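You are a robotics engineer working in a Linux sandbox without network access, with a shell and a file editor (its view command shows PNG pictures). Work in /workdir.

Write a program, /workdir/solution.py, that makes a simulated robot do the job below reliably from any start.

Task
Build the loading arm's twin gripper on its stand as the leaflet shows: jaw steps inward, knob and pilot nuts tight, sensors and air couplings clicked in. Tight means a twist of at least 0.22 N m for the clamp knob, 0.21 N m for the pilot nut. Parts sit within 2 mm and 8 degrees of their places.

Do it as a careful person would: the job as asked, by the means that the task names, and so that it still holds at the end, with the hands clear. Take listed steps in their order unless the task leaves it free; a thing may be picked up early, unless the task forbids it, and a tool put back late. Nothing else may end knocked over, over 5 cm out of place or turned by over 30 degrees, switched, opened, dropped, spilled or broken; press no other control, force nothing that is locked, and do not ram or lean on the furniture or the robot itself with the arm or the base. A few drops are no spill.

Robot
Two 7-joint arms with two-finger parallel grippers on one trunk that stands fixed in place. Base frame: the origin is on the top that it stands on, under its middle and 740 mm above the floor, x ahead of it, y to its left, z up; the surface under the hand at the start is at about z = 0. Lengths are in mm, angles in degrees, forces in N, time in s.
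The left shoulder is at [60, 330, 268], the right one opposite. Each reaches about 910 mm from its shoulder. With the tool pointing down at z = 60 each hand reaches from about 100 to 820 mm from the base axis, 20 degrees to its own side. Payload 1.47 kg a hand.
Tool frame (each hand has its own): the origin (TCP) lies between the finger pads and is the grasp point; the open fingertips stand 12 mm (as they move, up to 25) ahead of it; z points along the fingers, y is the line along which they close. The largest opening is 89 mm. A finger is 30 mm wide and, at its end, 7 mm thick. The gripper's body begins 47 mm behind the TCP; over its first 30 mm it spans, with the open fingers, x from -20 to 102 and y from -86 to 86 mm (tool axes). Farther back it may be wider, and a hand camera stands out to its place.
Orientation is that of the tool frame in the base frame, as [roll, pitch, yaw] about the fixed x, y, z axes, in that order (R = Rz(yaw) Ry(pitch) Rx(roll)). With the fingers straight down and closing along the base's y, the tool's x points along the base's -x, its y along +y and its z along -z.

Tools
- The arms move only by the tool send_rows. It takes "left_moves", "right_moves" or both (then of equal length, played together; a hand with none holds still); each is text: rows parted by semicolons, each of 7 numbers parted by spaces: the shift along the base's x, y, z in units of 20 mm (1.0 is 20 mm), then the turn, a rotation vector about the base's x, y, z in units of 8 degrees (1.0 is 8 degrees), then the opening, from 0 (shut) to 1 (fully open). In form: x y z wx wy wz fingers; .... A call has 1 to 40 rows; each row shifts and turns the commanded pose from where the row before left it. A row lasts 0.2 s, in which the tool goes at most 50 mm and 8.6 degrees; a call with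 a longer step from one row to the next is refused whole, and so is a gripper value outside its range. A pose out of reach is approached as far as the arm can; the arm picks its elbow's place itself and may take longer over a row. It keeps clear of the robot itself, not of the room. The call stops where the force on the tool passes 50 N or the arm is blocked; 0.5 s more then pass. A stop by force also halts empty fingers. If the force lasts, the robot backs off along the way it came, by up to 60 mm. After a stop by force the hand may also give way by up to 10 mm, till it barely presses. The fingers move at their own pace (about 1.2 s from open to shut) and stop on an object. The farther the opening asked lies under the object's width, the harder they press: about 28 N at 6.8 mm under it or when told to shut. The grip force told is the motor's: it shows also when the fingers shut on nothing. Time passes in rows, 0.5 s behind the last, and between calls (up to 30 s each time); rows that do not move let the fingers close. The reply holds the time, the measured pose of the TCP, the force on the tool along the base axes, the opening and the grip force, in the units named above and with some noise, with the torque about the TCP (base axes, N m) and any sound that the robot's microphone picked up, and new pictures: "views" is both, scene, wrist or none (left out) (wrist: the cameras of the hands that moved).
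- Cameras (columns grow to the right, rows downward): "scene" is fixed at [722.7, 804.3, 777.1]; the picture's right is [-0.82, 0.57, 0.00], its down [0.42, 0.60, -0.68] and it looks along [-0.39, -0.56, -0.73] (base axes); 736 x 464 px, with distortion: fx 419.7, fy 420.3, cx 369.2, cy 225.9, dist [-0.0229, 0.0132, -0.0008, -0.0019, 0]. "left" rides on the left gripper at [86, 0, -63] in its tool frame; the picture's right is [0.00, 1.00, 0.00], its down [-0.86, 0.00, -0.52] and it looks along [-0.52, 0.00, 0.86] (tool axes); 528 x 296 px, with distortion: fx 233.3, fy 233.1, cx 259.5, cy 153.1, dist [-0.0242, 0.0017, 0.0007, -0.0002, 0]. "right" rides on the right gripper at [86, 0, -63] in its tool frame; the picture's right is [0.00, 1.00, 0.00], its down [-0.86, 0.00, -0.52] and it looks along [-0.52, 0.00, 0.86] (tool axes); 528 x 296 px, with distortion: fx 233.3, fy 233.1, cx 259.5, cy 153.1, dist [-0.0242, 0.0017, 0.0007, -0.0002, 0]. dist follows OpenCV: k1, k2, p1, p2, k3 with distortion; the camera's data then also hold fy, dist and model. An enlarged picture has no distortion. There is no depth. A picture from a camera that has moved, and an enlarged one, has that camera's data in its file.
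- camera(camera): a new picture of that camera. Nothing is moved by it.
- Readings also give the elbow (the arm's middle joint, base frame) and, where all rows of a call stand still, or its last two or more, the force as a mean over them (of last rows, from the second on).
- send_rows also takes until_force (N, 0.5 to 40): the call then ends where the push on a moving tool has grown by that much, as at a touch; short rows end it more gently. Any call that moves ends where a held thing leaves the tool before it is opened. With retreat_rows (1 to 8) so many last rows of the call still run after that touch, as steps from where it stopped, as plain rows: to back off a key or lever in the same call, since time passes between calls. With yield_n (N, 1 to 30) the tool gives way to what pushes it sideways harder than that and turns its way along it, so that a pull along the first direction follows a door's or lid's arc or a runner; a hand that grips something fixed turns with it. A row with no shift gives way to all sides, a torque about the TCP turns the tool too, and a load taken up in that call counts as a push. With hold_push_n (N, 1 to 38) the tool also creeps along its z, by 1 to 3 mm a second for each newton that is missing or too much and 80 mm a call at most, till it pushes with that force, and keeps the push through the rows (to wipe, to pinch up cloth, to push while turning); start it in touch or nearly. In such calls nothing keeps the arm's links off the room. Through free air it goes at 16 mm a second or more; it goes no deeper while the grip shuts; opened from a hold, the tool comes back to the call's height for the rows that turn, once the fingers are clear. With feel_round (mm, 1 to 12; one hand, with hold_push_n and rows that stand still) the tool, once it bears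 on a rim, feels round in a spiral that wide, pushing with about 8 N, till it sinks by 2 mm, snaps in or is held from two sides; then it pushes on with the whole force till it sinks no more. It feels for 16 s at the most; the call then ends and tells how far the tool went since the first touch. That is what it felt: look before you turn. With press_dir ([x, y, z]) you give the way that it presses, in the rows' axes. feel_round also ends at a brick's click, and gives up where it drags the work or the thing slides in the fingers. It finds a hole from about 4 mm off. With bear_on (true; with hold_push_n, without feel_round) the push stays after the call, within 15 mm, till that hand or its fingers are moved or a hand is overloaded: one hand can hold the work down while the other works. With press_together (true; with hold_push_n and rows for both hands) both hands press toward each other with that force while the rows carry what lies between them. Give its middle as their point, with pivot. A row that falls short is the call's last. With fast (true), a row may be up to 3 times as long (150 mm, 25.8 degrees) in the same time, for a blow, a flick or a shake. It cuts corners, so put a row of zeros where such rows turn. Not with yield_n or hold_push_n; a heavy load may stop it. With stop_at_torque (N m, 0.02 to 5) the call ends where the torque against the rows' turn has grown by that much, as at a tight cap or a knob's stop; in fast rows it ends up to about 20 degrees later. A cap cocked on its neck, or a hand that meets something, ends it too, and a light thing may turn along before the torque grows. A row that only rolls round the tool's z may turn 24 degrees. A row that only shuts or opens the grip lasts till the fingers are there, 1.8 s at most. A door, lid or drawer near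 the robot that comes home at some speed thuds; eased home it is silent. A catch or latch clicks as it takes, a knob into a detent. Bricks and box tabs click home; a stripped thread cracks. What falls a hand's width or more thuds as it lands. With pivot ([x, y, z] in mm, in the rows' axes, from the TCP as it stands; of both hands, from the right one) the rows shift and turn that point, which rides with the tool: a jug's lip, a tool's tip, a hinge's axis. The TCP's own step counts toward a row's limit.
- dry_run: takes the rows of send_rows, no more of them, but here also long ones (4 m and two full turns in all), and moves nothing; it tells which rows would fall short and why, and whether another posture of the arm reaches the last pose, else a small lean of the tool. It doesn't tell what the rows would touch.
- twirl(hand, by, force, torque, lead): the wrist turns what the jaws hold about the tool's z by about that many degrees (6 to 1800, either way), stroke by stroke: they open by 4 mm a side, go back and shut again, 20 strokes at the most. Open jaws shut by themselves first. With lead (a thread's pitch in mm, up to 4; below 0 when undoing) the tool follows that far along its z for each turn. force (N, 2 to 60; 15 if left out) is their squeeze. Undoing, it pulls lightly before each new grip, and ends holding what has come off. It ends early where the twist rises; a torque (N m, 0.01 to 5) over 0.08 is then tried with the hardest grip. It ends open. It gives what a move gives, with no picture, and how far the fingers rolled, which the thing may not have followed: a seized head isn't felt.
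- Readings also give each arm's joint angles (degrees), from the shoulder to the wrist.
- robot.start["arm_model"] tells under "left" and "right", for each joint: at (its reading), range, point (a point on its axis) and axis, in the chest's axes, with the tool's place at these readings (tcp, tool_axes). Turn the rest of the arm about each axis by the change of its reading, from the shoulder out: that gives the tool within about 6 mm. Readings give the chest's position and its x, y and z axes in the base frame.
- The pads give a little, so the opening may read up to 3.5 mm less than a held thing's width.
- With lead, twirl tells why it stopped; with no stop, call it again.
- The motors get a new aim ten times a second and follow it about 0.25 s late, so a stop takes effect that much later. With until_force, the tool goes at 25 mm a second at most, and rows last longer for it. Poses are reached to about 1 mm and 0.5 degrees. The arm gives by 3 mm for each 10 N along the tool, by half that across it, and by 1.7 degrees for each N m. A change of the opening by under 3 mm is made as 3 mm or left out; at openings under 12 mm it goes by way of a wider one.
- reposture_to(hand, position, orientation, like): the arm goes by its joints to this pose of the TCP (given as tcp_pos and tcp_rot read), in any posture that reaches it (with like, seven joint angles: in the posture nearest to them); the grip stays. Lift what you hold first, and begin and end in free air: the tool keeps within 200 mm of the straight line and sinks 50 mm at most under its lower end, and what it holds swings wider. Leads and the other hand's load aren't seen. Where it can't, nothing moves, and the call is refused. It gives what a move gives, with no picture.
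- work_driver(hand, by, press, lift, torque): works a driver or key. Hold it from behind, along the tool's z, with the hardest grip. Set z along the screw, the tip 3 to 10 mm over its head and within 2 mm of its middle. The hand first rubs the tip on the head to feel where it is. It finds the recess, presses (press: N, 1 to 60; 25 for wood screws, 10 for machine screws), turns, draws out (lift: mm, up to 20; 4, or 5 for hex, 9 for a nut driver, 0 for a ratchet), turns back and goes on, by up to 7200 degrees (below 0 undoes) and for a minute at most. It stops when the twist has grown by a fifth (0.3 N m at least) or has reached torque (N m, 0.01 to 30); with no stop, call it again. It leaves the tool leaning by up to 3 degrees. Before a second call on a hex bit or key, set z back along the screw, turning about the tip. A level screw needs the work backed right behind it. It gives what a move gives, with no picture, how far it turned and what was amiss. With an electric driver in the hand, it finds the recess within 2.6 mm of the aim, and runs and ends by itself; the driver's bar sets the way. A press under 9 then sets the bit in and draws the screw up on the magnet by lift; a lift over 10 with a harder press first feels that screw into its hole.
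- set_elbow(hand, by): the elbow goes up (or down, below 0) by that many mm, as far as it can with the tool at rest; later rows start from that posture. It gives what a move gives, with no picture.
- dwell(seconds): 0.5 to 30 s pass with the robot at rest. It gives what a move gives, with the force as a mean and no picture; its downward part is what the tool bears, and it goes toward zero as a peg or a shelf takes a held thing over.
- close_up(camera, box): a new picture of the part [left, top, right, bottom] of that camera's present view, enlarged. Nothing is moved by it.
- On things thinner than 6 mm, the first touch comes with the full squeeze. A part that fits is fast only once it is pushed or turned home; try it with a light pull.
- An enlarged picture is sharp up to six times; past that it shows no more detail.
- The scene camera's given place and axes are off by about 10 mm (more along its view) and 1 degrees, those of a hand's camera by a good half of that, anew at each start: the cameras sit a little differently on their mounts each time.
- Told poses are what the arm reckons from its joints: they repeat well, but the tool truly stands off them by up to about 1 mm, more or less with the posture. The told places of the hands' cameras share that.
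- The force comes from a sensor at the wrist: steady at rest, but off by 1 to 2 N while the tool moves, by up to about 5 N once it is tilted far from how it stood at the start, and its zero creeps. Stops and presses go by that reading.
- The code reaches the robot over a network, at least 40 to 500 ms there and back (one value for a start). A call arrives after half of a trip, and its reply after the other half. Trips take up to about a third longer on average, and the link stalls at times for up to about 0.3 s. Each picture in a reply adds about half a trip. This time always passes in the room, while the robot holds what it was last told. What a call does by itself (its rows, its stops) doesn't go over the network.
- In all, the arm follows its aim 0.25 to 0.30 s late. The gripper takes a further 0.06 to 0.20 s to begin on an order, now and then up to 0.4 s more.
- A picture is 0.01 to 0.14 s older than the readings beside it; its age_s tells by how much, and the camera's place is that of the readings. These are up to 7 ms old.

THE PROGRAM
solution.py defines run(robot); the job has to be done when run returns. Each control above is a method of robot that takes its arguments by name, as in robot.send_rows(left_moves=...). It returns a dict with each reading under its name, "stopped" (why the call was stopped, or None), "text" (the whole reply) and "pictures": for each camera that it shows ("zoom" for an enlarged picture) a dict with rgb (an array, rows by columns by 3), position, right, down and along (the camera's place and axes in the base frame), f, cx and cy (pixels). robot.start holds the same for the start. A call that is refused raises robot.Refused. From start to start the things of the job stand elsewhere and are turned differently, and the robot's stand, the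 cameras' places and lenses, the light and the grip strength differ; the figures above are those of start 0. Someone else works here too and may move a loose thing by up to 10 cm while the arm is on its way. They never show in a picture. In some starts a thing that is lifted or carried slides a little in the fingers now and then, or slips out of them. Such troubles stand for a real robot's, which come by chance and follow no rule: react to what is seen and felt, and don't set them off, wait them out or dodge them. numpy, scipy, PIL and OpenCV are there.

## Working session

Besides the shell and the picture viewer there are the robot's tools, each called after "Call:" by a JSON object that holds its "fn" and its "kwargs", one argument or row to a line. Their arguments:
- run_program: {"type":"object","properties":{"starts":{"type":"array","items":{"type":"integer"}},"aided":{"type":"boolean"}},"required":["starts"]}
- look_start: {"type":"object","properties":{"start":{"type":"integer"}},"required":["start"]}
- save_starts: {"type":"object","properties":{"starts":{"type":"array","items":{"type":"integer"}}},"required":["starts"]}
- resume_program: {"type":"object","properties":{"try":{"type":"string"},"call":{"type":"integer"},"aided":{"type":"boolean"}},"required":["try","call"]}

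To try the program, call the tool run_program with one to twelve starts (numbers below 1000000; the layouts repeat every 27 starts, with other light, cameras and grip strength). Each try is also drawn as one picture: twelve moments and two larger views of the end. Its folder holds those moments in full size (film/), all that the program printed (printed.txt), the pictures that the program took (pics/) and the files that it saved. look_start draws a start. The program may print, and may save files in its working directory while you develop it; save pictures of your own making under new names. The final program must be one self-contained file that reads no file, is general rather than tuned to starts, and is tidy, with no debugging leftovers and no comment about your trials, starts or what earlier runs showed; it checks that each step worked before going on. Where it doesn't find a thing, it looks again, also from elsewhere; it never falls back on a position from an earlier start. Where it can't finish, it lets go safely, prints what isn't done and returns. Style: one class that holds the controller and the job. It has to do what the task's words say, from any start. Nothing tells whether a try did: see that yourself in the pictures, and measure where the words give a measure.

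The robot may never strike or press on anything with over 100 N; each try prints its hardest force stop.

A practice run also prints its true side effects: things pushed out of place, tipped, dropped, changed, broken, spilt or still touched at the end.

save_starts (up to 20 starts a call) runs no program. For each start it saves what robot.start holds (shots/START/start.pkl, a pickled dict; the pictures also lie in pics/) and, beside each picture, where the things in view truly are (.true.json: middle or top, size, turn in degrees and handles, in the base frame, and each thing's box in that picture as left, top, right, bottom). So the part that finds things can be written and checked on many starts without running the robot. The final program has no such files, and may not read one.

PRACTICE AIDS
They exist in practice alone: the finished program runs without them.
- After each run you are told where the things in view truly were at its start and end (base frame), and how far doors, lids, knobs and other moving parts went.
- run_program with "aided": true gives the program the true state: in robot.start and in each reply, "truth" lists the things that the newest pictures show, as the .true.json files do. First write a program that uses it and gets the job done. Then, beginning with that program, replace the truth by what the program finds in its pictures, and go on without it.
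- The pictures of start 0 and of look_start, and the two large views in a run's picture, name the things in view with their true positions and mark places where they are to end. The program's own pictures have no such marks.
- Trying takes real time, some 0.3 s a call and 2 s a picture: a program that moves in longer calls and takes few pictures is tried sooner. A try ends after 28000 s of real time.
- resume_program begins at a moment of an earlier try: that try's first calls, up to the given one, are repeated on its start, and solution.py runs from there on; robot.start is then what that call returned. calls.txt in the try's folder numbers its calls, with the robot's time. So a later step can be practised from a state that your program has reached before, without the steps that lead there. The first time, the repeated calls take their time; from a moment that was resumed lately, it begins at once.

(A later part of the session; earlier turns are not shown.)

```bash
cd /workdir && sed -n 1,425p src/e_detect.py
```

```text
# ---------------------------------------------------------------- finding things

EDGE_TURNS = 8
BORDER = 150
MAIN_COLOUR = {'knob': 'black', 'body': 'grey', 'piston': 'yellow', 'jaw': 'black', 'cover': 'red', 'nut': 'grey',
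               'coupling': 'yellow', 'sensor': 'yellow'}


def ramp(value, low, high):
    return np.clip((value - low) / (high - low), 0, 1)


def blurred(image, sigma):
    return cv2.GaussianBlur(image, (0, 0), sigma)


def colours_in(image, likely):
    """How much each pixel differs from the bench, and how well it suits each of the colours."""
    red, green, blue = np.log(image + 6).transpose(2, 0, 1)
    tone = np.dstack([(red + green + blue) / 3, blurred(red - green, 0.8), blurred(green - blue, 0.8)])
    plain = (np.abs(tone[..., 1] - 0.05) < 0.15) & (np.abs(tone[..., 2] - 0.1) < 0.2)
    sample = tone[plain & likely] if (plain & likely).sum() > 300 else tone.reshape(-1, 3)
    bench = np.median(sample[sample[:, 0] > np.percentile(sample[:, 0], 75) - 0.4], axis=0)
    small, local = tone[::3, ::3] - bench, np.zeros(3, np.float32)
    for limits, sigma in (((0.5, 0.04, 0.045), 9), ((0.2, 0.025, 0.03), 5), ((0.12, 0.02, 0.025), 4)):
        bare = np.float32(np.exp(-(((small - local) / limits) ** 4).sum(2, keepdims=True)))
        local = np.float32((blurred(small * bare, sigma) + 0.01 * local) / (blurred(bare, sigma)[..., None] + 0.01))
    light, warm, sand = (tone - bench - cv2.resize(local, tone.shape[1::-1])).transpose(2, 0, 1)
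    odd = np.maximum.reduce([ramp(-light, 0.18, 0.42), ramp(light, 0.08, 0.2), ramp(-warm - sand, 0.025, 0.065),
                             ramp(np.hypot(warm, sand), 0.08, 0.16)])
    hues = {'yellow': ramp(sand, 0.2, 0.5) * ramp(sand - warm, 0.1, 0.3),
            'red': ramp(warm, 0.2, 0.5) * ramp(warm - sand, 0.1, 0.3),
            'blue': ramp(-warm - sand, 0.35, 0.6) * ramp(-sand, 0.12, 0.3),
            'green': ramp(-warm, 0.1, 0.22) * ramp(sand - warm, 0.05, 0.2),
            'wood': ramp(np.minimum(warm, sand), 0.08, 0.18) * ramp(np.abs(sand - warm), 0.3, 0.2)}
    dull = odd * (1 - np.maximum.reduce(list(hues.values())))
    hues.update(black=dull * ramp(-light, 0.25, 0.75), grey=dull * ramp(light, -1.25, -0.7),
                white=dull * ramp(light, -0.45, -0.05))
    return odd, hues


def edge_maps(image, grain):
    """How clear an edge each pixel shows, for each direction of the edge's normal."""
    dx, dy = (cv2.Sobel(image, -1, *order, ksize=1) for order in ((1, 0), (0, 1)))
    xx, yy, xy = (dx * dx).sum(2), (dy * dy).sum(2), (dx * dy).sum(2)
    contrast = (xx + yy) / (0.1 * image.mean(2) + 2 * grain) ** 2
    angle = np.arange(EDGE_TURNS)[:, None, None] * 2 * np.pi / EDGE_TURNS
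    agreement = (np.cos(angle) * (xx - yy) + np.sin(angle) * 2 * xy) / (xx + yy + 1e-6)
    return contrast / (contrast + 1) * np.maximum(agreement, 0) ** 2


def with_colours(view, point=None, boxes=NOTHING):
    """A copy of a view at about a pixel per mm at a point, or at the bench, with maps of its colours."""
    if point is None:
        point = on_plane(view, np.array(view['image'].shape[1::-1]) / 2, 0)
    shrink = min(1.0, 1.3 * np.linalg.norm(point - view['pose'][:3, 3]) / view['f'])
    image = cv2.resize(view['image'], None, fx=shrink, fy=shrink, interpolation=cv2.INTER_AREA)
    view = dict(view, image=image, f=view['f'] * shrink, centre=(view['centre'] + 0.5) * shrink - 0.5, full=view)
    grid = np.dstack(np.meshgrid(*(np.arange(4, size, 8) for size in image.shape[1::-1])))
    likely = ~hidden_by(np.vstack([boxes, view['fingers']]), on_plane(view, grid.reshape(-1, 2), 0), view['pose'][:3, 3])
    likely = cv2.resize(np.uint8(likely.reshape(grid.shape[:2])), image.shape[1::-1]) > 0
    view['odd'], view['hues'] = colours_in(image, likely)
    return view


def with_evidence(view, point=None, boxes=NOTHING):
    """A view with its colours and with maps of what speaks for each colour and each direction of edge."""
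    view = with_colours(view, point, boxes)
    maps = [1.3 * view['hues'][colour] + 0.7 * view['odd'] - 1 for colour in COLOURS]
    maps = np.array([*maps, *(edge_maps(view['image'], view['grain']) - 0.3)], np.float16)
    return dict(view, maps=np.pad(maps, ((0, 0), (BORDER, BORDER), (BORDER, BORDER))))


def painted(view, solids, pose, stride=1):
    """The pixels that a model covers in a view, and the numbers of their colours."""
    to_camera = inverse(view['pose']) @ pose
    level = inverse(to_camera)[2, 3]
    solids = sorted((s for s in solids if s['colour']), key=lambda s: -abs(level - (s['low'][2] + s['high'][2]) / 2))
    clouds = [np.clip(pixels(view, place(to_camera @ s['pose'], s['corners'])), -900, 1500) / stride for s in solids]
    origin = np.floor(np.vstack(clouds).min(0))
    labels = np.zeros(np.int32(np.vstack(clouds).max(0) - origin + 2)[::-1] * 2, np.uint8)
    for solid, cloud in zip(solids, clouds):
        cv2.fillConvexPoly(labels, cv2.convexHull(np.int32((cloud - origin) * 16)),
                           COLOURS.index(solid['colour']) + 1, shift=3)
    y, x = np.nonzero(labels[::2, ::2])
    return np.int32(np.c_[x, y] + origin) * stride, labels[2 * y, 2 * x].astype(int) - 1


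def in_picture(view, spots, margin=0):
    return ((spots >= margin) & (spots < np.array(view['image'].shape[1::-1]) - margin)).all(-1)


def cover_of(view, solids, pose):
    """Which pixels of a view a model covers or touches."""
    mask = np.zeros(view['image'].shape[:2], np.uint8)
    spots = painted(view, solids, pose)[0]
    mask[tuple(spots[in_picture(view, spots)].T[::-1])] = 1
    return cv2.dilate(mask, np.ones((5, 5))) > 0


def edge_layers(view, to_camera, points, directions):
    """The numbers of the maps that hold the evidence for a model's edge points."""
    dx, dy = (pixels(view, place(to_camera, points + 0.1 * directions)) - pixels(view, place(to_camera, points))).T
    return len(COLOURS) + np.int32(np.round((np.arctan2(dy, dx) / np.pi + 0.5) * EDGE_TURNS)) % EDGE_TURNS


def best_shift(view, solids, pose, reach, with_edges, blockers=NOTHING):
    """The evidence for a model, in mm squared, and the shift in pixels at which it is greatest."""
    scale = view['f'] / np.linalg.norm(pose[:3, 3] - view['pose'][:3, 3])
    stride = 2 if len(solids) < 14 and solids[0]['high'][0] < 20 else 3
    spots, layers = painted(view, solids, pose, stride)
    weights = np.full(len(spots), (stride / scale) ** 2)
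    if with_edges:
        to_camera = inverse(view['pose']) @ pose
        points, directions = seen_edges(view, solids, pose, view['pose'], blockers)
        spots = np.vstack([spots, np.int32(np.round(pixels(view, place(to_camera, points))))])
        layers = np.r_[layers, edge_layers(view, to_camera, points, directions)]
        weights = np.r_[weights, np.full(len(points), 12.0)]
    keep = in_picture(view, spots, -20)
    steps = np.arange(0, min(reach * scale, BORDER - 22) + 1, 1 if with_edges else 2).astype(int)
    shifts = np.dstack(np.meshgrid(*[np.r_[-steps[:0:-1], steps]] * 2)).reshape(-1, 2)
    _, height, width = view['maps'].shape
    starts = (layers[keep] * height + spots[keep, 1] + BORDER) * width + spots[keep, 0] + BORDER
    evidence = np.concatenate([np.float32(weights[keep]) @ view['maps'].take(starts[:, None] + batch)
                               for batch in np.array_split(shifts @ [1, width], len(shifts) // 500 + 1)])
    return evidence.max(), shifts[evidence.argmax()]


def slid(view, kind, pose, reach, with_edges):
    """The greatest evidence for a thing that may lie up to reach from a pose, and its pose there."""
    evidence, shift = best_shift(view, MODELS[kind], pose, reach, with_edges, view['fingers'])
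    middle = place(pose, MIDDLES[kind])
    moved = on_plane(view, pixels(view, place(inverse(view['pose']), middle)) + shift, middle[2])
    return evidence, pose_of(pose[:3, 3] + moved - middle, pose[:3, :3])


def shown_share(view, kind, pose, boxes):
    """How much of a thing's outline lies in the picture with nothing in front of it."""
    points = place(pose, MIDDLES[kind] + 0.85 * (CORNERS[kind][::3] - MIDDLES[kind]))
    local = place(inverse(view['pose']), points)
    shown = in_picture(view, pixels(view, local), 2) & (local[:, 2] > 20)
    return np.mean(shown & ~hidden_by(np.vstack([view['fingers'], boxes]), points, view['pose'][:3, 3]))


def colour_match(view, kind, pose):
    spots, layers = painted(view, MODELS[kind], pose)
    keep = in_picture(view, spots)
    total = view['maps'][layers[keep], spots[keep, 1] + BORDER, spots[keep, 0] + BORDER].sum(dtype=float)
    return total / max(keep.sum(), 1)


def examined(views, kind, pose, boxes, free=(3, 3, 0, 0, 0, 10)):
    """A loose part fitted to views from a pose near its own, with how well it suits."""
    pose, edges = fit_pose([view['full'] for view in views], MODELS[kind], pose, free, [2.5, 2, 1.5, 1.2, 1, 0.7], boxes)
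    evidence = np.mean([best_shift(view, MODELS[kind], pose, 0, True, view['fingers'])[0] for view in views])
    return dict(thing_at(kind, pose), edges=edges, shown=shown_share(views[0], kind, pose, boxes),
                colour=np.mean([colour_match(view, kind, pose) for view in views]),
                evidence=evidence * edges ** 0.5 * (1 if lies_as_usual(kind, pose) else 0.85),
                range=np.linalg.norm(pose[:3, 3] - views[0]['pose'][:3, 3]))


def convincing(thing, expected=False):
    """Whether a fit shows a real part; where one is expected, it may be as pale as the bench."""
    colour = thing['colour'] + 0.4 * expected
    return thing['edges'] > 0.33 and colour > 0.3 and thing['edges'] + colour / 2 > 0.7


def part_at(view, pixel, kinds, boxes, level=0.0):
    """The loose part that explains the picture round a pixel best, or None."""
    spot = np.r_[on_plane(view, pixel, level + 12)[:2], level]
    rough = []
    for kind in kinds:
        reach = 30 if kind == 'body' else 16
        tries = [(*slid(view, kind, rested(kind, rotation, spot), reach, False), kind) for rotation in attitudes(kind)]
        tries.sort(key=lambda entry: -entry[0])
        rough += tries[:8] + [entry for entry in tries[8:] if lies_as_usual(kind, entry[1])][:8]
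    most = max(entry[0] for entry in rough)
    closer = [(*slid(view, kind, pose, 5, True), kind) for evidence, pose, kind in rough if evidence > 0.3 * most]
    closer.sort(key=lambda entry: -entry[0] * (1 if lies_as_usual(entry[2], entry[1]) else 0.85))
    found = [examined([view], kind, pose, boxes) for _, pose, kind in closer[:5]]
    found = [thing for thing in found if convincing(thing) and not overlaps(thing, boxes)]
    return max(found, key=lambda thing: thing['evidence'], default=None)


def overlaps(thing, boxes):
    return (distances(boxes, place(thing['pose'], filling(thing['kind']))) < 0).any(0).mean() > 0.15


def accounted_for(view, marks, boxes, on_bench):
    """Which of the marked pixels show the fingers, bounding shapes or something off the bench."""
    y, x = np.nonzero(marks[::3, ::3] > 0.2)
    points = on_plane(view, 3 * np.c_[x, y], 1)
    covered = np.zeros(marks[::3, ::3].shape, bool)
    covered[y, x] = hidden_by(grown(np.vstack([boxes, view['fingers']]), 2.5), points, view['pose'][:3, 3])
    covered[y, x] |= ~on_bench(points)
    return np.kron(covered, np.ones((3, 3), bool))[:marks.shape[0], :marks.shape[1]]


def kinds_at(view, pixel, scale):
    """The kinds of part that the colours round a pixel leave possible."""
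    x, y = np.int32(pixel)
    reach = int(14 * scale)
    area = {colour: hue[max(y - reach, 0):y + reach, max(x - reach, 0):x + reach].sum() / scale ** 2
            for colour, hue in view['hues'].items()}
    needs = {'cover': area['red'] > 120, 'piston': area['yellow'] > 120, 'sensor': area['yellow'] > 50,
             'coupling': area['yellow'] > 15 and area['white'] + area['blue'] > 10,
             'jaw': area['black'] > 70, 'knob': area['black'] > 250,
             'nut': area['grey'] > 150, 'body': area['grey'] > 300}
    return [kind for kind, possible in needs.items() if possible]


def parts_in(view, sought, boxes, known, on_bench):
    """The loose parts of the kinds sought that lie on the bench in a view, besides those that are known."""
    eye, hues = view['pose'][:3, 3], view['hues']
    left = np.float32(view['odd'] * (1 - np.maximum.reduce([hues['blue'], hues['green'], hues['wood']])))
    scale = view['f'] / np.linalg.norm(on_plane(view, np.array(left.shape[::-1]) / 2, 10) - eye)
    found = []
    for thing in known:
        left[cover_of(view, MODELS[thing['kind']], thing['pose'])] = 0
    left[accounted_for(view, left, boxes, on_bench)] = 0
    surround = blurred(np.float32(view['odd']), 30 * scale)
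    for _ in range(24):
        bulk = blurred(left, 4 * scale) * (surround < 0.85)
        y, x = np.unravel_index(bulk.argmax(), bulk.shape)
        if bulk[y, x] < 0.42:
            break
        others = np.vstack([boxes] + [thing['boxes'] for thing in known + found])
        kinds = [kind for kind in kinds_at(view, (x, y), scale) if kind in sought]
        thing = part_at(view, (x, y), kinds, others) if kinds else None
        if thing:
            found.append(thing)
            left[cover_of(view, MODELS[thing['kind']], thing['pose'])] = 0
        cv2.circle(left, (int(x), int(y)), int((6 if thing else 14) * scale), 0, -1)
    return found


def without(view, kind, boxes, on_bench):
    """A copy of a view in which known shapes of a like colour speak neither for nor against a kind of part."""
    colour = MAIN_COLOUR[kind]
    alike = [colour, 'black', {'black': 'grey', 'grey': 'white'}.get(colour, colour)]
    known = accounted_for(view, view['hues'][colour], boxes[np.isin(boxes[:, 16], list(map(COLOURS.index, alike)))],
                          on_bench)
    maps = view['maps'].copy()
    maps[COLOURS.index(colour), np.pad(known, BORDER)] = 0
    return dict(view, maps=maps, strange=np.float32(view['hues'][colour] * ~known))


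def shows(view, points, boxes):
    local = place(inverse(view['pose']), points)
    shown = in_picture(view, pixels(view, local), 6) & (local[:, 2] > 20)
    shown[shown] = ~hidden_by(np.vstack([boxes, view['fingers']]), points[shown], view['pose'][:3, 3])
    return shown


def strange_points(views, boxes):
    """Points just over the bench or a thing on it where views agree on an unexplained patch, the likeliest first."""
    bulks, points = [blurred(view['strange'], 4) for view in views], [np.zeros((0, 3))]
    for view, bulk in zip(views, bulks):
        y, x = np.nonzero((bulk == cv2.dilate(bulk, np.ones((15, 15)))) & (bulk > 0.2))
        rays = on_plane(view, np.c_[x, y][np.argsort(-bulk[y, x])[:40]], np.arange(8, 115, 5)[:, None, None])
        rays = rays.reshape(-1, 3)
        room = np.minimum(distances(boxes, rays).min(0), rays[:, 2])
        points.append(rays[(room > 0) & (room < 16) & shows(view, rays, boxes)])
    points = np.vstack(points)
    total, count = np.zeros(len(points)), np.full(len(points), 0.5)
    for view, bulk in zip(views, bulks):
        shown = shows(view, points, boxes)
        total[shown] += bulk[tuple(np.int32(pixels(view, place(inverse(view['pose']), points[shown]))).T[::-1])]
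        count += shown
    score = total / count
    while score.max(initial=0) > 0.15:
        best = points[score.argmax()]
        score[np.linalg.norm(points - best, axis=1) < 25] = 0
        yield best


def part_round(views, kind, point, boxes):
    """The part that lies round a point, flat on the bench or in any other way, from several views; or None."""
    by_eye = {tuple(view['pose'][:3, 3] // 20): view for view in views if shows(view, point[None], boxes)[0]}
    views = sorted(by_eye.values(), key=lambda view: np.linalg.norm(view['pose'][:3, 3] - point))[:3]

    def centred(pose, reach, with_edges):
        middle, slopes, misses, total = place(pose, MIDDLES[kind]), [0.1 * np.eye(3)], [np.zeros(3)], 0
        for view in views:
            evidence, shift = best_shift(view, MODELS[kind], pose, reach, with_edges, view['fingers'])
            local = place(inverse(view['pose']), middle)
            slopes.append(np.c_[np.eye(2), -local[:2] / local[2]] @ view['pose'][:3, :3].T)
            misses.append(shift * local[2] / view['f'])
            total += evidence
        return total, frame(*np.linalg.lstsq(np.vstack(slopes), np.concatenate(misses), rcond=None)[0]) @ pose

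    def best(poses, count, reach, with_edges):
        found = sorted((centred(pose, reach, with_edges) for pose in poses), key=lambda entry: -entry[0])
        return [pose for _, pose in found[:count]]

    def about(point, rotations):
        return [pose_of(point - rotation @ MIDDLES[kind], rotation) for rotation in rotations]

    if not views:
        return None
    point = place(best(about(point, attitudes(kind)[::5]), 1, 14, False)[0], MIDDLES[kind])
    found = [examined(views, kind, rested(kind, pose[:3, :3], place(pose, MIDDLES[kind]) * [1, 1, 0]), boxes)
             for pose in best(best(about(point, attitudes(kind)), 30, 7, False), 5, 3, True)]
    for pose in best(best(about(point, all_attitudes(kind)), 60, 7, False), 6, 3, True):
        for _ in range(2):
            thing = examined(views, kind, pose, boxes, (3, 3, 3, 10, 10, 10))
            pose = thing['pose']
        if place(pose, CORNERS[kind])[:, 2].min() > -3:
            found.append(dict(thing, evidence=0.85 * thing['evidence']))
    return max((thing for thing in found if convincing(thing) and not overlaps(thing, boxes)),
               key=lambda thing: thing['evidence'], default=None)


def rough_poses(views, kind, colour, boxes=NOTHING, least=0.3):
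    """The places where a big thing's footprint covers much of its colour in plan, the best first."""
    cell, solids = 5.0, [solid for solid in MODELS[kind] if solid['colour'] == colour]
    x, y = np.meshgrid(np.arange(-100, 1000, cell), np.arange(-800, 800, cell), indexing='ij')
    plan = np.stack([x, y, np.full(x.shape, solids[0]['high'][2])], -1)
    total, count = np.zeros(x.shape, np.float32), np.zeros(x.shape, np.float32)
    for view in (with_colours(view, boxes=boxes) for view in views):
        local = place(inverse(view['pose']), plan)
        spots = np.float32(pixels(view, local))
        hue = cv2.remap(np.float32(view['hues'][colour]), spots[..., 0], spots[..., 1], cv2.INTER_LINEAR)
        shown = in_picture(view, spots) & (local[..., 2] > 20)
        marked = shown & (hue > 0.2)
        shown[marked] = ~hidden_by(np.vstack([boxes, view['fingers']]), plan[marked], view['pose'][:3, 3])
        total, count = total + hue * shown, count + shown
    steps, yaws = np.arange(-38, 39) * cell, np.arange(-180, 0, 3.0)
    patch = np.stack([*np.meshgrid(steps, steps, indexing='ij'), np.full((77, 77), 3.0)], -1).reshape(-1, 3)
    scores = []
    for yaw in yaws:
        away = distances(bounds(solids, frame(yaw=yaw)), patch).min(0).reshape(77, 77)
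        mask = np.float32((away <= 0) - 0.6 * ((away > 4) & (away < 24))) / (away <= 0).sum()
        scores.append(cv2.filter2D(total / np.maximum(count, 1), -1, np.float32(mask), borderType=cv2.BORDER_CONSTANT))
    scores, poses = np.array(scores), []
    while len(poses) < 3 and scores.max() > least:
        k, i, j = np.unravel_index(scores.argmax(), scores.shape)
        poses.append(frame(x[i, j], y[i, j], yaw=yaws[k]))
        scores[:, np.hypot(x - x[i, j], y - y[i, j]) < 120] = 0
    return poses


def big_thing(views, kind, poses, reach, boxes=NOTHING):
    """A big thing fitted to the views that show most of it, from the best of some rough poses; or None."""
    shares = [shown_share(view, kind, poses[0], boxes) for view in views]
    views = [with_evidence(views[i], poses[0][:3, 3], boxes) for i in np.argsort(shares)[::-1][:3] if shares[i] > 0.45]
    if not views:
        return None
    free = [4, 4, 4, 8, 8, 3] if kind == 'bar' else [4, 4, 0, 0, 0, 3]
    found = []
    for _, pose in sorted((slid(views[0], kind, pose, reach, True) for pose in poses), key=lambda e: -e[0])[:3]:
        pose, edges = fit_pose([view['full'] for view in views], MODELS[kind], pose, free,
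                               [4, 3, 3, 2, 2, 1.5, 1, 1], boxes)
        evidence = sum(best_shift(view, MODELS[kind], pose, 0, True, view['fingers'])[0] for view in views)
        found.append(dict(thing_at(kind, pose), sure=True, edges=edges, evidence=evidence))
    best = max(found, key=lambda thing: thing['evidence'])
    return best if best['edges'] > 0.3 and best['evidence'] > 0 else None


def lies_about(kind, pose):
    """The poses to try for a big thing whose footprint is roughly known."""
    lies = [(12, 0), (0, 0), (9.5, 18), (9.5, -18)] if kind == 'bar' else [(0, 0)]
    return [pose @ frame(yaw=flip + turned) @ frame(z=height, roll=roll)
            for flip in (0, 180) for turned in (0, -2.5, 2.5) for height, roll in lies]


def leans_about(pose):
    """The poses to try for a bar that has fallen on other things."""
    return [pose @ frame(yaw=flip + turned) @ frame(z=height, roll=roll, pitch=pitch)
            for flip, turned, height, roll, pitch
            in itertools.product((0, 180), (-3, 3), (12, 25, 38), (0, -18, 18, -36, 36), (0, -6, 6))]


def leaflet_in(view, stand):
    """The leaflet's pose: where, behind the stand, its outline and its frames lie on most edges of a view."""
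    points, directions = edge_points(LEAFLET, np.array([0, -500, 600.0]), 20)
    shifts = np.arange(-130, 131, 3.0)[:, None] * [1, 0, 0]
    maps, best = np.array([blurred(np.float32(layer), 1.0) for layer in view['maps']]), (-np.inf, None)
    to_camera = inverse(view['pose']) @ stand
    for yaw, back in itertools.product(np.arange(-21, 21.1, 1.5), range(150, 301, 3)):
        pose = frame(y=back, yaw=yaw)
        layers = edge_layers(view, to_camera @ pose, points, directions)
        spots = pixels(view, place(to_camera, place(pose, points) + shifts[:, None]))
        x, y = np.clip(np.int32(spots + BORDER + 0.5), 0, np.array(maps.shape[:0:-1]) - 1).transpose(2, 0, 1)
        evidence = np.maximum(maps[layers, y, x], 0).mean(1)
        if evidence.max() > best[0]:
            best = evidence.max(), stand @ frame(*shifts[evidence.argmax()]) @ pose
    return best[1]


def in_sight(tool, points, farthest, boxes):
    """Which points a hand's camera sees well from a pose: over the fingers, near enough and from above."""
    camera = tool @ CAMERA_MOUNT
    local = place(inverse(camera), points)
    (across, down), ranges = (local[:, :2] / np.maximum(local[:, 2:], 1)).T, np.linalg.norm(local, axis=1)
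    seen = (np.abs(across) < 1.02) & (down > -0.56) & (down < 0.1) & (ranges < min(farthest, camera[2, 3] / 0.6))
    seen[seen] = ~hidden_by(boxes, points[seen], camera[:3, 3])
    return seen


def rough_mount(view):
    """The place of a hand's camera on the tool, from where the open fingers show in its picture."""
    view, best = with_evidence(view, view['tool'][:3, 3]), (-np.inf, None)
    for depth in range(-21, 22, 3):
        mount = CAMERA_MOUNT @ frame(z=depth)
        evidence, shift = best_shift(dict(view, pose=view['tool'] @ mount), finger_solids(view['opening']),
                                     view['tool'], 24, True)
        if evidence > best[0]:
            best = evidence, mount @ frame(*(-shift * inverse(mount)[2, 3] / view['f']))
    return best[1]


def calibrated(mount, finger_views, stand_views, stand):
    """A camera's mount and the stand's pose fitted together, and the share of edges found."""
    def camera(view, change):
        return view['tool'] @ mount @ nudged(frame(), change[:6])

    sights = [(view, finger_solids(view['opening']), NOTHING, lambda c, view=view: (view['tool'], camera(view, c)))
              for view in finger_views]
    sights += [(view, MODELS['stand'], view['fingers'], lambda c, view=view: (nudged(stand, c[6:]), camera(view, c)))
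               for view in stand_views]
    change, shares = fit_edges(sights, [4, 4, 4, 0.6, 0.6, 0.6, 5, 5, 0.4, 0, 0, 2], [3, 2.5, 2, 1.5, 1.5, 1, 1, 0.7])
    return mount @ nudged(frame(), change[:6]), nudged(stand, change[6:]), np.median(shares)
```

```bash
cd /workdir && cat src/c_arm.py src/d_vision.py; cat dev/vw.py dev/lg.sh
```

```text
# ---------------------------------------------------------------- the robot

HANDS = ('left', 'right')
SHOULDERS = {'left': np.array([60.0, 330.0, 268.0]), 'right': np.array([60.0, -330.0, 268.0])}
UPPER_ARM, FOREARM = np.hypot(52.5, 293.0), np.hypot(77.5, 342.5)
WRIST_OFFSET, HAND_LENGTH = 76.0, 247.0
FULL_OPENING = 89.0
DOWNWARD = frame(roll=180)
CAMERA_MOUNT = frame(86, 0, -63, pitch=-31.1) @ frame(yaw=90)
TRUNK = [post(56, 0, 70, 'grey'), block(-250, 64, -32, 32, 65, 140, 'black'),
         block(-400, -40, -40, 40, 100, 500, 'black')]


def other(hand):
    return HANDS[hand == 'left']


def posture(hand, pose):
    """Joint angles, elbow and wrist for a tool pose with the elbow up; None if out of easy reach."""
    shoulder, along = SHOULDERS[hand], pose[:3, 2]
    offset = (pose[:3, 3] - shoulder) * [1, 1, 0]
    for _ in range(6):
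        offset = unit(offset - along * (offset @ along))
        wrist = pose[:3, 3] - HAND_LENGTH * along - WRIST_OFFSET * offset - shoulder
        span = np.linalg.norm(wrist)
        reach = np.clip(span, 140, UPPER_ARM + FOREARM - 8)
        outward = unit(wrist * [1, 1, 0])
        slope = np.arctan2(wrist @ outward, wrist[2])
        upper = slope - np.arccos((UPPER_ARM ** 2 + reach ** 2 - FOREARM ** 2) / (2 * UPPER_ARM * reach))
        lower = slope + np.arccos((FOREARM ** 2 + reach ** 2 - UPPER_ARM ** 2) / (2 * FOREARM * reach))
        lower += np.arctan2(77.5, 342.5)
        forearm = np.sin(lower) * outward + np.cos(lower) * UP
        offset = offset + unit(forearm - along * (forearm @ along))
    offset = unit(offset)
    if span != reach or wrist @ outward < 70:
        return None
    hinge, across = unit(np.cross(forearm, along)), np.cross(UP, outward)
    sense = 1 if hand == 'right' else -1
    lift = upper - np.arctan2(52.5, 293.0)
    joints = np.degrees([sense * np.arctan2(outward[1], outward[0]), lift, 0, lower - lift,
                         sense * np.arctan2(np.cross(across, hinge) @ forearm, across @ hinge),
                         np.arccos(forearm @ along),
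                         sense * np.arctan2(np.cross(offset, pose[:3, 0]) @ along, offset @ pose[:3, 0])])
    if (np.abs(joints) > [165, 105, 1, 178, 110, 165, 163]).any() or joints[5] < 12:
        return None
    return joints, shoulder + UPPER_ARM * (np.sin(upper) * outward + np.cos(upper) * UP), shoulder + wrist


def arm_terms(hand, pose, wrist_angle):
    """A tool pose as bearing, radius, height, lean and roll, all relative to the arm's base."""
    offset = pose[:3, 3] - SHOULDERS[hand] * [1, 1, 0]
    bearing = heading(offset)
    relative = turn([0, 0, -bearing]) @ pose[:3, :3] @ DOWNWARD[:3, :3]
    lean = unit(np.cross(UP, relative[:, 2])) * tilt(relative)
    roll = heading((turn(-lean) @ relative)[:, 0])
    expected = wrist_angle * (1 if hand == 'left' else -1)
    return np.array([bearing, np.hypot(*offset[:2]), offset[2], *lean[:2], expected + wrapped(roll - expected)])


def arm_pose(hand, terms):
    bearing, radius, height, lean_x, lean_y, roll = terms
    return (frame(*SHOULDERS[hand][:2], yaw=bearing) @ pose_of([radius, 0, height], turn([lean_x, lean_y, 0]))
            @ frame(yaw=roll) @ DOWNWARD)


def fingertip(opening):
    """How far the fingertips stand ahead of the tool's origin."""
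    return np.sqrt(55.0 ** 2 - (opening / 2 - 9) ** 2) - 30.0


def finger_solids(opening):
    """Pads, plates and backings of both fingers as the hand's camera sees them."""
    tip, inner = fingertip(opening) - 2, opening / 2
    return [solid for side in (frame(), frame(yaw=180)) for solid in (
        block(-14.6, 14.6, inner, inner + 2.4, tip - 36.8, tip - 0.3, 'black', side),
        block(-14.6, 14.6, inner + 2.4, inner + 7.5, tip - 37.8, tip, 'black', side),
        block(-8.7, 8.7, inner + 7.5, inner + 13.3, tip - 40, tip - 10.5, 'black', side))]


def knuckle_solids(opening):
    tip, inner = fingertip(opening), opening / 2
    return [block(-15, 15, inner - 2, inner + 24, tip - 70, tip - 39, 'black', side)
            for side in (frame(), frame(yaw=180))]


@functools.lru_cache(maxsize=None)
def hand_balls(opening):
    """The hand as balls (x, y, z, radius) in the tool's frame."""
    tip, inner = fingertip(opening), opening / 2
    knuckle = np.interp(opening, [13, 36, 62, 89], [52, 62, 72, 80]), np.interp(opening, [13, 89], [-46, -72])
    balls = []
    for side in (-1, 1):
        balls += [(x, side * (inner + y), tip - z, 1) for x in np.linspace(-14, 14, 6)
                  for y in (1, 6) for z in (1, 7, 14, 22, 30, 38)]
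        balls += [(x, side * (inner + 9), tip - z, 3.5) for x in (-6, 0, 6) for z in (13, 20, 28, 36)]
        balls += [(x, side * (inner + 8), tip - 47, 8) for x in (-8, 8)]
        balls += [(0, side * (inner + 8 + s * (knuckle[0] - inner - 8)), tip - 47 + s * (knuckle[1] - tip + 47), 8)
                  for s in (0.33, 0.67, 1)]
    balls += [(x, y, -58, 11) for x in (-10, 10) for y in np.linspace(-42, 42, 8)]
    balls += [(0, y, z, r) for z, r in ((-80, 28), (-110, 33), (-140, 38)) for y in (-24, 0, 24)]
    balls += [(-42, y, z, 17) for y in (-8, 8) for z in (-95, -110)]
    balls += [(92, 0, -79, 23), (70, 0, -100, 10), (52, 0, -112, 10), (0, 0, -175, 56), (0, 0, -230, 55)]
    return np.array(balls, float)


def swept_balls(first, last):
    """The hand as balls while its fingers go from one opening to another."""
    openings = np.linspace(first, last, int(abs(last - first) / 18) + 2)
    return np.unique(np.vstack([hand_balls(round(opening)) for opening in openings]), axis=0)


def arm_balls(hand, elbow, wrist):
    shoulder = SHOULDERS[hand]
    return np.array([(*(shoulder + elbow) / 2, 75), (*elbow, 75), (*(2 * elbow + wrist) / 3, 70),
                     (*(elbow + 2 * wrist) / 3, 65), (*wrist, 65)])


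def arm_base(hand):
    x, y = SHOULDERS[hand][:2]
    return [post(64, 0, 12, 'white', x, y), post(47, 12, 340, 'white', x, y),
            block(x - 95, x - 40, y - 30, y + 30, 20, 65, 'white')]


# The room round each arm's base that the robot keeps the hands out of.
KEEP_OUT = {hand: bounds([post(63, 0, 115, 'white', x + 15, y), post(74, 115, 345, 'white', x, y)]
                         + arm_base(hand), frame()) for hand, (x, y, _) in SHOULDERS.items()}


def rows(start, poses, opening):
    """The text of the rows that lead from start through poses."""
    steps = [np.r_[(b[:3, 3] - a[:3, 3]) / 20, turn_vector(b[:3, :3] @ a[:3, :3].T) / 8, opening / FULL_OPENING]
             for a, b in zip([start] + poses, poses)]
    return ';'.join(' '.join(f'{value:.5f}' for value in step) for step in steps)


def sweep(hand, start, end):
    """Poses on the way between two sets of arm terms, a row apart."""
    poses = [arm_pose(hand, start + (end - start) * i / 4) for i in range(5)]
    shift, angle = 4 * np.max([gap(a, b) for a, b in zip(poses, poses[1:])], axis=0)
    count = int(np.ceil(max(shift / 42, (angle + abs(end[0] - start[0]) / 3) / 7.5) - 0.01))
    return [arm_pose(hand, start + (end - start) * (i + 1) / count) for i in range(count)]


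def clearance(hand, pose, balls, boxes):
    """The least gap between the arm, with balls on its tool, and bounding shapes; below 0 out of reach."""
    near = np.vstack([boxes[distances(boxes, pose[None, :3, 3])[:, 0] < 330], KEEP_OUT[hand]])
    room, found = (distances(near, place(pose, balls[:, :3])) - balls[:, 3]).min(), posture(hand, pose)
    if found is None:
        return min(room, -1.0)
    links = arm_balls(hand, *found[1:])
    return min(room, (distances(boxes, links[:, :3]) - links[:, 3]).min())


def detours(first, last):
    """Corners, in arm terms, of ways between two poses: the plain and low ways first, then random ones."""
    def over(end, height):
        return np.r_[end[:2], max(end[2], height), end[3:]]

    yield [first, last]
    low, high = sorted([first[2], last[2]])
    for height in (low, high, high + 30, high + 70, high + 120, high + 200, high + 280, high + 360):
        for widest, upright in ((900, 1), (600, 1), (480, 0), (360, 0), (250, 0)):
            tops = [over(end, min(height, end[2] + widest / 4)) for end in (first, last)]
            inner = [np.r_[end[0], np.clip(end[1], 240, widest), max(end[2], height), upright * end[3:5], end[5]]
                     for end in (first, last)]
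            yield [first, tops[0], *inner, tops[1], last]
    random = np.random.default_rng(0)
    for _ in range(250):
        inner = first + np.sort(random.random((2, 6)), axis=0) * (last - first)
        inner[:, 1:3] = random.uniform([220, 100], [600, max(380, high + 300)], (2, 2))
        ends = np.array([first, last])
        ends[:, :2] += random.uniform(-1, 1, (2, 2)) * [9, 70] * random.integers(2, size=(2, 1))
        ends[:, 2] += random.uniform(0, 80, 2)
        yield [first, ends[0], *inner, ends[1], last]


def routes(hand, start, wrist_angle, goal, balls, boxes):
    """Free ways from start to goal, as poses a row apart; first those with room to spare."""
    rooms = [clearance(hand, pose, balls, boxes) for pose in (start, goal)]
    if rooms[1] < 0:
        return

    def free(pose):
        wanted = min(room - 1 + 0.15 * max(gap(pose, end)[0] - 40, 0) for room, end in zip(rooms, (start, goal)))
        return clearance(hand, pose, balls, boxes) >= min(margin, wanted)

    first, last = arm_terms(hand, start, wrist_angle), arm_terms(hand, goal, posture(hand, goal)[0][6])
    for margin, corners in itertools.product((14, 6), detours(first, last)):
        if all(free(arm_pose(hand, corner)) for corner in corners[1:-1]):
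            legs = [leg for leg in (sweep(hand, a, b) for a, b in zip(corners, corners[1:])) if leg]
            poses = [pose for leg in legs for pose in leg]
            halves = (blend(a, b, 0.5) for a, b in zip([start] + poses, poses))
            if all(map(free, poses[::3])) and all(map(free, poses)) and all(map(free, halves)):
                yield [pose for leg in legs for pose in leg + leg[-1:]] or [goal]


def vantage(point, yaw, lean, distance):
    """The tool's pose from which its camera sees a point; a lean lifts the camera's side."""
    rotation = (frame(yaw=yaw, pitch=-lean) @ DOWNWARD)[:3, :3]
    return pose_of(point - rotation @ place(CAMERA_MOUNT, distance * unit(np.array([0, -0.18, 1]))), rotation)


# ---------------------------------------------------------------- seeing

def pixels(view, points):
    """Where points, given in the camera's frame, show in its picture."""
    depth = np.maximum(points[..., 2:], 1.0)
    return view['centre'] + view['f'] * points[..., :2] / depth


def camera_pose(picture):
    axes = np.c_[picture['right'], picture['down'], picture['along']]
    return pose_of(picture['position'], Rotation.from_matrix(axes).as_matrix())


def view_of(picture, pose, fingers):
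    """A picture made ready for matching, with its camera's pose and the shapes in front of it."""
    raw = picture['rgb'].astype(np.float32)
    image = cv2.GaussianBlur(raw, (0, 0), 0.9)
    return dict(image=image, grain=1.0 + np.median(np.abs(raw - image)), f=picture['f'],
                centre=np.array([picture['cx'], picture['cy']]), pose=pose, fingers=fingers)


def on_plane(view, spots, height):
    """The points at a height over the bench that pixels show."""
    flat = (np.asarray(spots) - view['centre']) / view['f']
    rays = flat @ view['pose'][:3, :2].T + view['pose'][:3, 2]
    return view['pose'][:3, 3] + rays * (height - view['pose'][2, 3]) / np.minimum(rays[..., 2:], -1e-3)


def nearest_edges(view, spots, normals, reach):
    """For each spot the way along its normal to the likeliest edge, and how clear that edge is."""
    steps = np.arange(-reach - 1, reach + 1.01, 0.5)
    grid = (spots[:, None] + steps[:, None] * normals[:, None]).astype(np.float32)
    profile = cv2.remap(view['image'], grid[..., 0], grid[..., 1], cv2.INTER_LINEAR,
                        borderMode=cv2.BORDER_REPLICATE)
    slope = np.linalg.norm(profile[:, 2:] - profile[:, :-2], axis=2)
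    before, peak, after, steps = slope[:, :-2], slope[:, 1:-1], slope[:, 2:], steps[2:-2]
    contrast = (peak / (0.05 * profile[:, 2:-2].mean(2) + view['grain'])) ** 2
    clarity = np.where((peak >= before) & (peak > after), contrast / (contrast + 1), 0)
    best = np.arange(len(spots)), np.argmax(clarity * np.exp(-1.5 * (steps / reach) ** 2), 1)
    bend = np.minimum(before[best] - 2 * peak[best] + after[best], -1e-6)
    return steps[best[1]] + np.clip(0.25 * (before[best] - after[best]) / bend, -0.5, 0.5), clarity[best]


def seen_edges(view, solids, pose, camera, blockers):
    """The edge points of a model that show in a view, with their directions, in the model's frame."""
    to_camera = inverse(camera) @ pose
    size = max(np.max(s['high'] - s['low']) for s in solids)
    spacing = np.clip(4 * np.linalg.norm(to_camera[:3, 3]) / view['f'], max(1.0, size / 120), 3.0)
    points, directions = edge_points(solids, inverse(to_camera)[:3, 3], spacing)
    local = place(to_camera, points)
    spots = pixels(view, local)
    keep = (local[:, 2] > 20) & (spots > 3).all(1) & (spots < np.array(view['image'].shape[1::-1]) - 4).all(1)
    keep &= np.abs((unit(local) * (directions @ to_camera[:3, :3].T)).sum(1)) < 0.97
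    keep[keep] = ~hidden_by(blockers, place(pose, points[keep]), camera[:3, 3])
    return points[keep], directions[keep]


def level_edges(view, solids, pose, blockers):
    """How many mm of a model's edges are found that run across a picture, and so tell its height."""
    points, directions = seen_edges(view, solids, pose, view['pose'], blockers)
    if len(points) < 12:
        return 0.0
    to_camera = inverse(view['pose']) @ pose
    spots, scale = pixels(view, place(to_camera, points)), view['f'] / np.median(place(to_camera, points)[:, 2])
    steps = 10 * (pixels(view, place(to_camera, points + 0.1 * directions)) - spots) / scale
    miss, clarity = nearest_edges(view, spots, unit(steps)[:, ::-1] * [-1, 1], max(2.0, 0.7 * scale))
    found = clarity * np.exp(-(miss / max(1.3, 0.4 * scale)) ** 2)
    return (found - 0.1) @ (steps[:, 0] * unit(steps)[:, 0])


def fit_edges(sights, spread, reaches):
    """Finds the unknowns that lay models' edges on the pictures' edges.

    A sight is (view, solids, blockers, poses), where poses(unknowns) gives the model's and the
    camera's pose. The unknowns start at zero and are expected within spread; reaches lists, round
    by round, how far from the model an edge is sought. Returns the unknowns and, for each sight,
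    the share of its edge points that lie on a clear edge.
    """
    spread = np.asarray(spread, float)
    free, unknowns = np.flatnonzero(spread > 0), np.zeros(len(spread))
    edges, shares = {}, np.zeros(len(sights))
    for round_, reach in enumerate(reaches):
        slopes, misses = [np.diag(3 / spread[free])], [-3 * unknowns[free] / spread[free]]
        for i, (view, solids, blockers, poses) in enumerate(sights):
            pose, camera = poses(unknowns)
            if round_ % 4 == 0:
                edges[i] = seen_edges(view, solids, pose, camera, blockers)
            points, directions = edges[i]
            if len(points) < 12:
                shares[i] = 0
                continue
            local = place(inverse(camera) @ pose, points)
            spots = pixels(view, local)
            tangents = unit(pixels(view, place(inverse(camera) @ pose, points + 0.1 * directions)) - spots)
            normals = tangents[:, ::-1] * [-1, 1]
            scale = view['f'] / np.median(local[:, 2])
            window = max(2.0, reach * scale)
            miss, clarity = nearest_edges(view, spots, normals, window)
            weight = np.sqrt(clarity / (1 + (miss / (0.35 * window)) ** 2))
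            slope = np.empty((len(points), len(free)))
            for column, j in enumerate(free):
                pose, camera = poses(unknowns + 0.01 * (np.arange(len(spread)) == j))
                moved = pixels(view, place(inverse(camera) @ pose, points))
                slope[:, column] = ((moved - spots) * normals).sum(1) / 0.01
            slopes.append(slope * weight[:, None])
            misses.append(miss * weight)
            shares[i] = np.mean(clarity * np.exp(-(miss / max(1.3, 0.4 * scale)) ** 2))
        if len(free):
            unknowns[free] += np.linalg.lstsq(np.vstack(slopes), np.concatenate(misses), rcond=None)[0]
    return unknowns, shares


def fit_pose(views, solids, pose, spread, reaches, blockers=None):
    """A model's pose fitted to views, and the share of its edges that are found."""
    sights = [(view, solids, view['fingers'] if blockers is None else np.vstack([view['fingers'], blockers]),
               lambda change, view=view: (nudged(pose, change), view['pose'])) for view in views]
    change, shares = fit_edges(sights, spread, reaches)
    return nudged(pose, change), shares.mean()


import pickle,glob,cv2,numpy as np
from lib import *
np.set_printoptions(precision=2,suppress=True,linewidth=200)
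def load(run,pat='*'):
    return [dict(pickle.load(open(f,'rb')),file=f) for f in sorted(glob.glob(f'/workdir/runs/{run}/v??_{pat}.pkl'))]
def mk(d,lens=None):
    v=view_of(d['pic'],d['tool']@(d.get('mount',CAMERA_MOUNT) if lens is None else CAMERA_MOUNT@lens),bounds(finger_solids(d['opening'])+knuckle_solids(d['opening']),d['tool']));v.update(tool=d['tool'],opening=d['opening']);v['rgb']=d['pic']['rgb'];return v
def bgr(v,sc=1,g=.7):
    im=(255*(v['rgb'][:,:,::-1]/255.)**g).astype(np.uint8)
    return cv2.resize(im,None,fx=sc,fy=sc,interpolation=cv2.INTER_CUBIC) if sc!=1 else im.copy()
def draw(im,v,solids,pose,sc=1,col=(0,255,0),cam=None,block=None):
    cam=v['pose'] if cam is None else cam
    P,_=seen_edges(v,solids,pose,cam,np.zeros((0,16)) if block is None else block)
    for x,y in (pixels(v,place(inverse(cam)@pose,P))+.5)*sc-.5: cv2.circle(im,(int(x*16),int(y*16)),10,col,-1,cv2.LINE_AA,4)
    return im
import json
KIND={'carrier bar':'bar','gripper body':'body','wedge piston':'piston','jaw cover':'cover','stepped jaw':'jaw','clamp knob':'knob','pilot nut':'nut','jaw sensor':'sensor','air coupling':'coupling'}
def truth(n):
    return [(KIND[t['name']],t) for t in json.load(open(f'/workdir/shots/{n%27}/pics/000_scene.true.json'))['things']]
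def wl(run,n):
    d=pickle.load(open(f'/workdir/runs/{run}/w{n:04d}.pkl','rb'));d['pic']['rgb']=cv2.imdecode(d['pic']['png'],1)
    v=mk(d);v['d']=d;return v
def wn(run): return sorted(int(f[-8:-4]) for f in glob.glob(f'/workdir/runs/{run}/w0*.pkl')+glob.glob(f'/workdir/runs/{run}/w1*.pkl'))
def state(run,n): return pickle.load(open(f'/workdir/runs/{run}/state{n}.pk','rb'))
def show(v,things,sc=1,label=True):
    im=bgr(v,sc)
    for t in things:
        p=pixels(v,place(inverse(v['pose']),t['pose'][:3,3]))
        if -50<p[0]<v['image'].shape[1]+50 and -50<p[1]<v['image'].shape[0]+50 and place(inverse(v['pose']),t['pose'][:3,3])[2]>20:
            draw(im,v,MODELS[t['kind']],t['pose'],sc)
            if label: cv2.putText(im,'%s %.2f %.2f'%(t['kind'],t.get('edges',0),t.get('colour',0)),(int(p[0]*sc)-20,int(p[1]*sc)+20),0,.4,(255,0,255),1)
    return im
#!/bin/bash
# lg.sh RUN from to [all]
awk -v a=$2 -v b=$3 '$1>=a && $1<=b' /workdir/runs/$1/log.txt | { if [ -z "$4" ]; then grep -v '^[0-9]* [0-9]*  \. ' ; else cat; fi; } | sed 's/send_ //; s/, / /g; s/  */ /g' | cut -c1-${W:-200}
```

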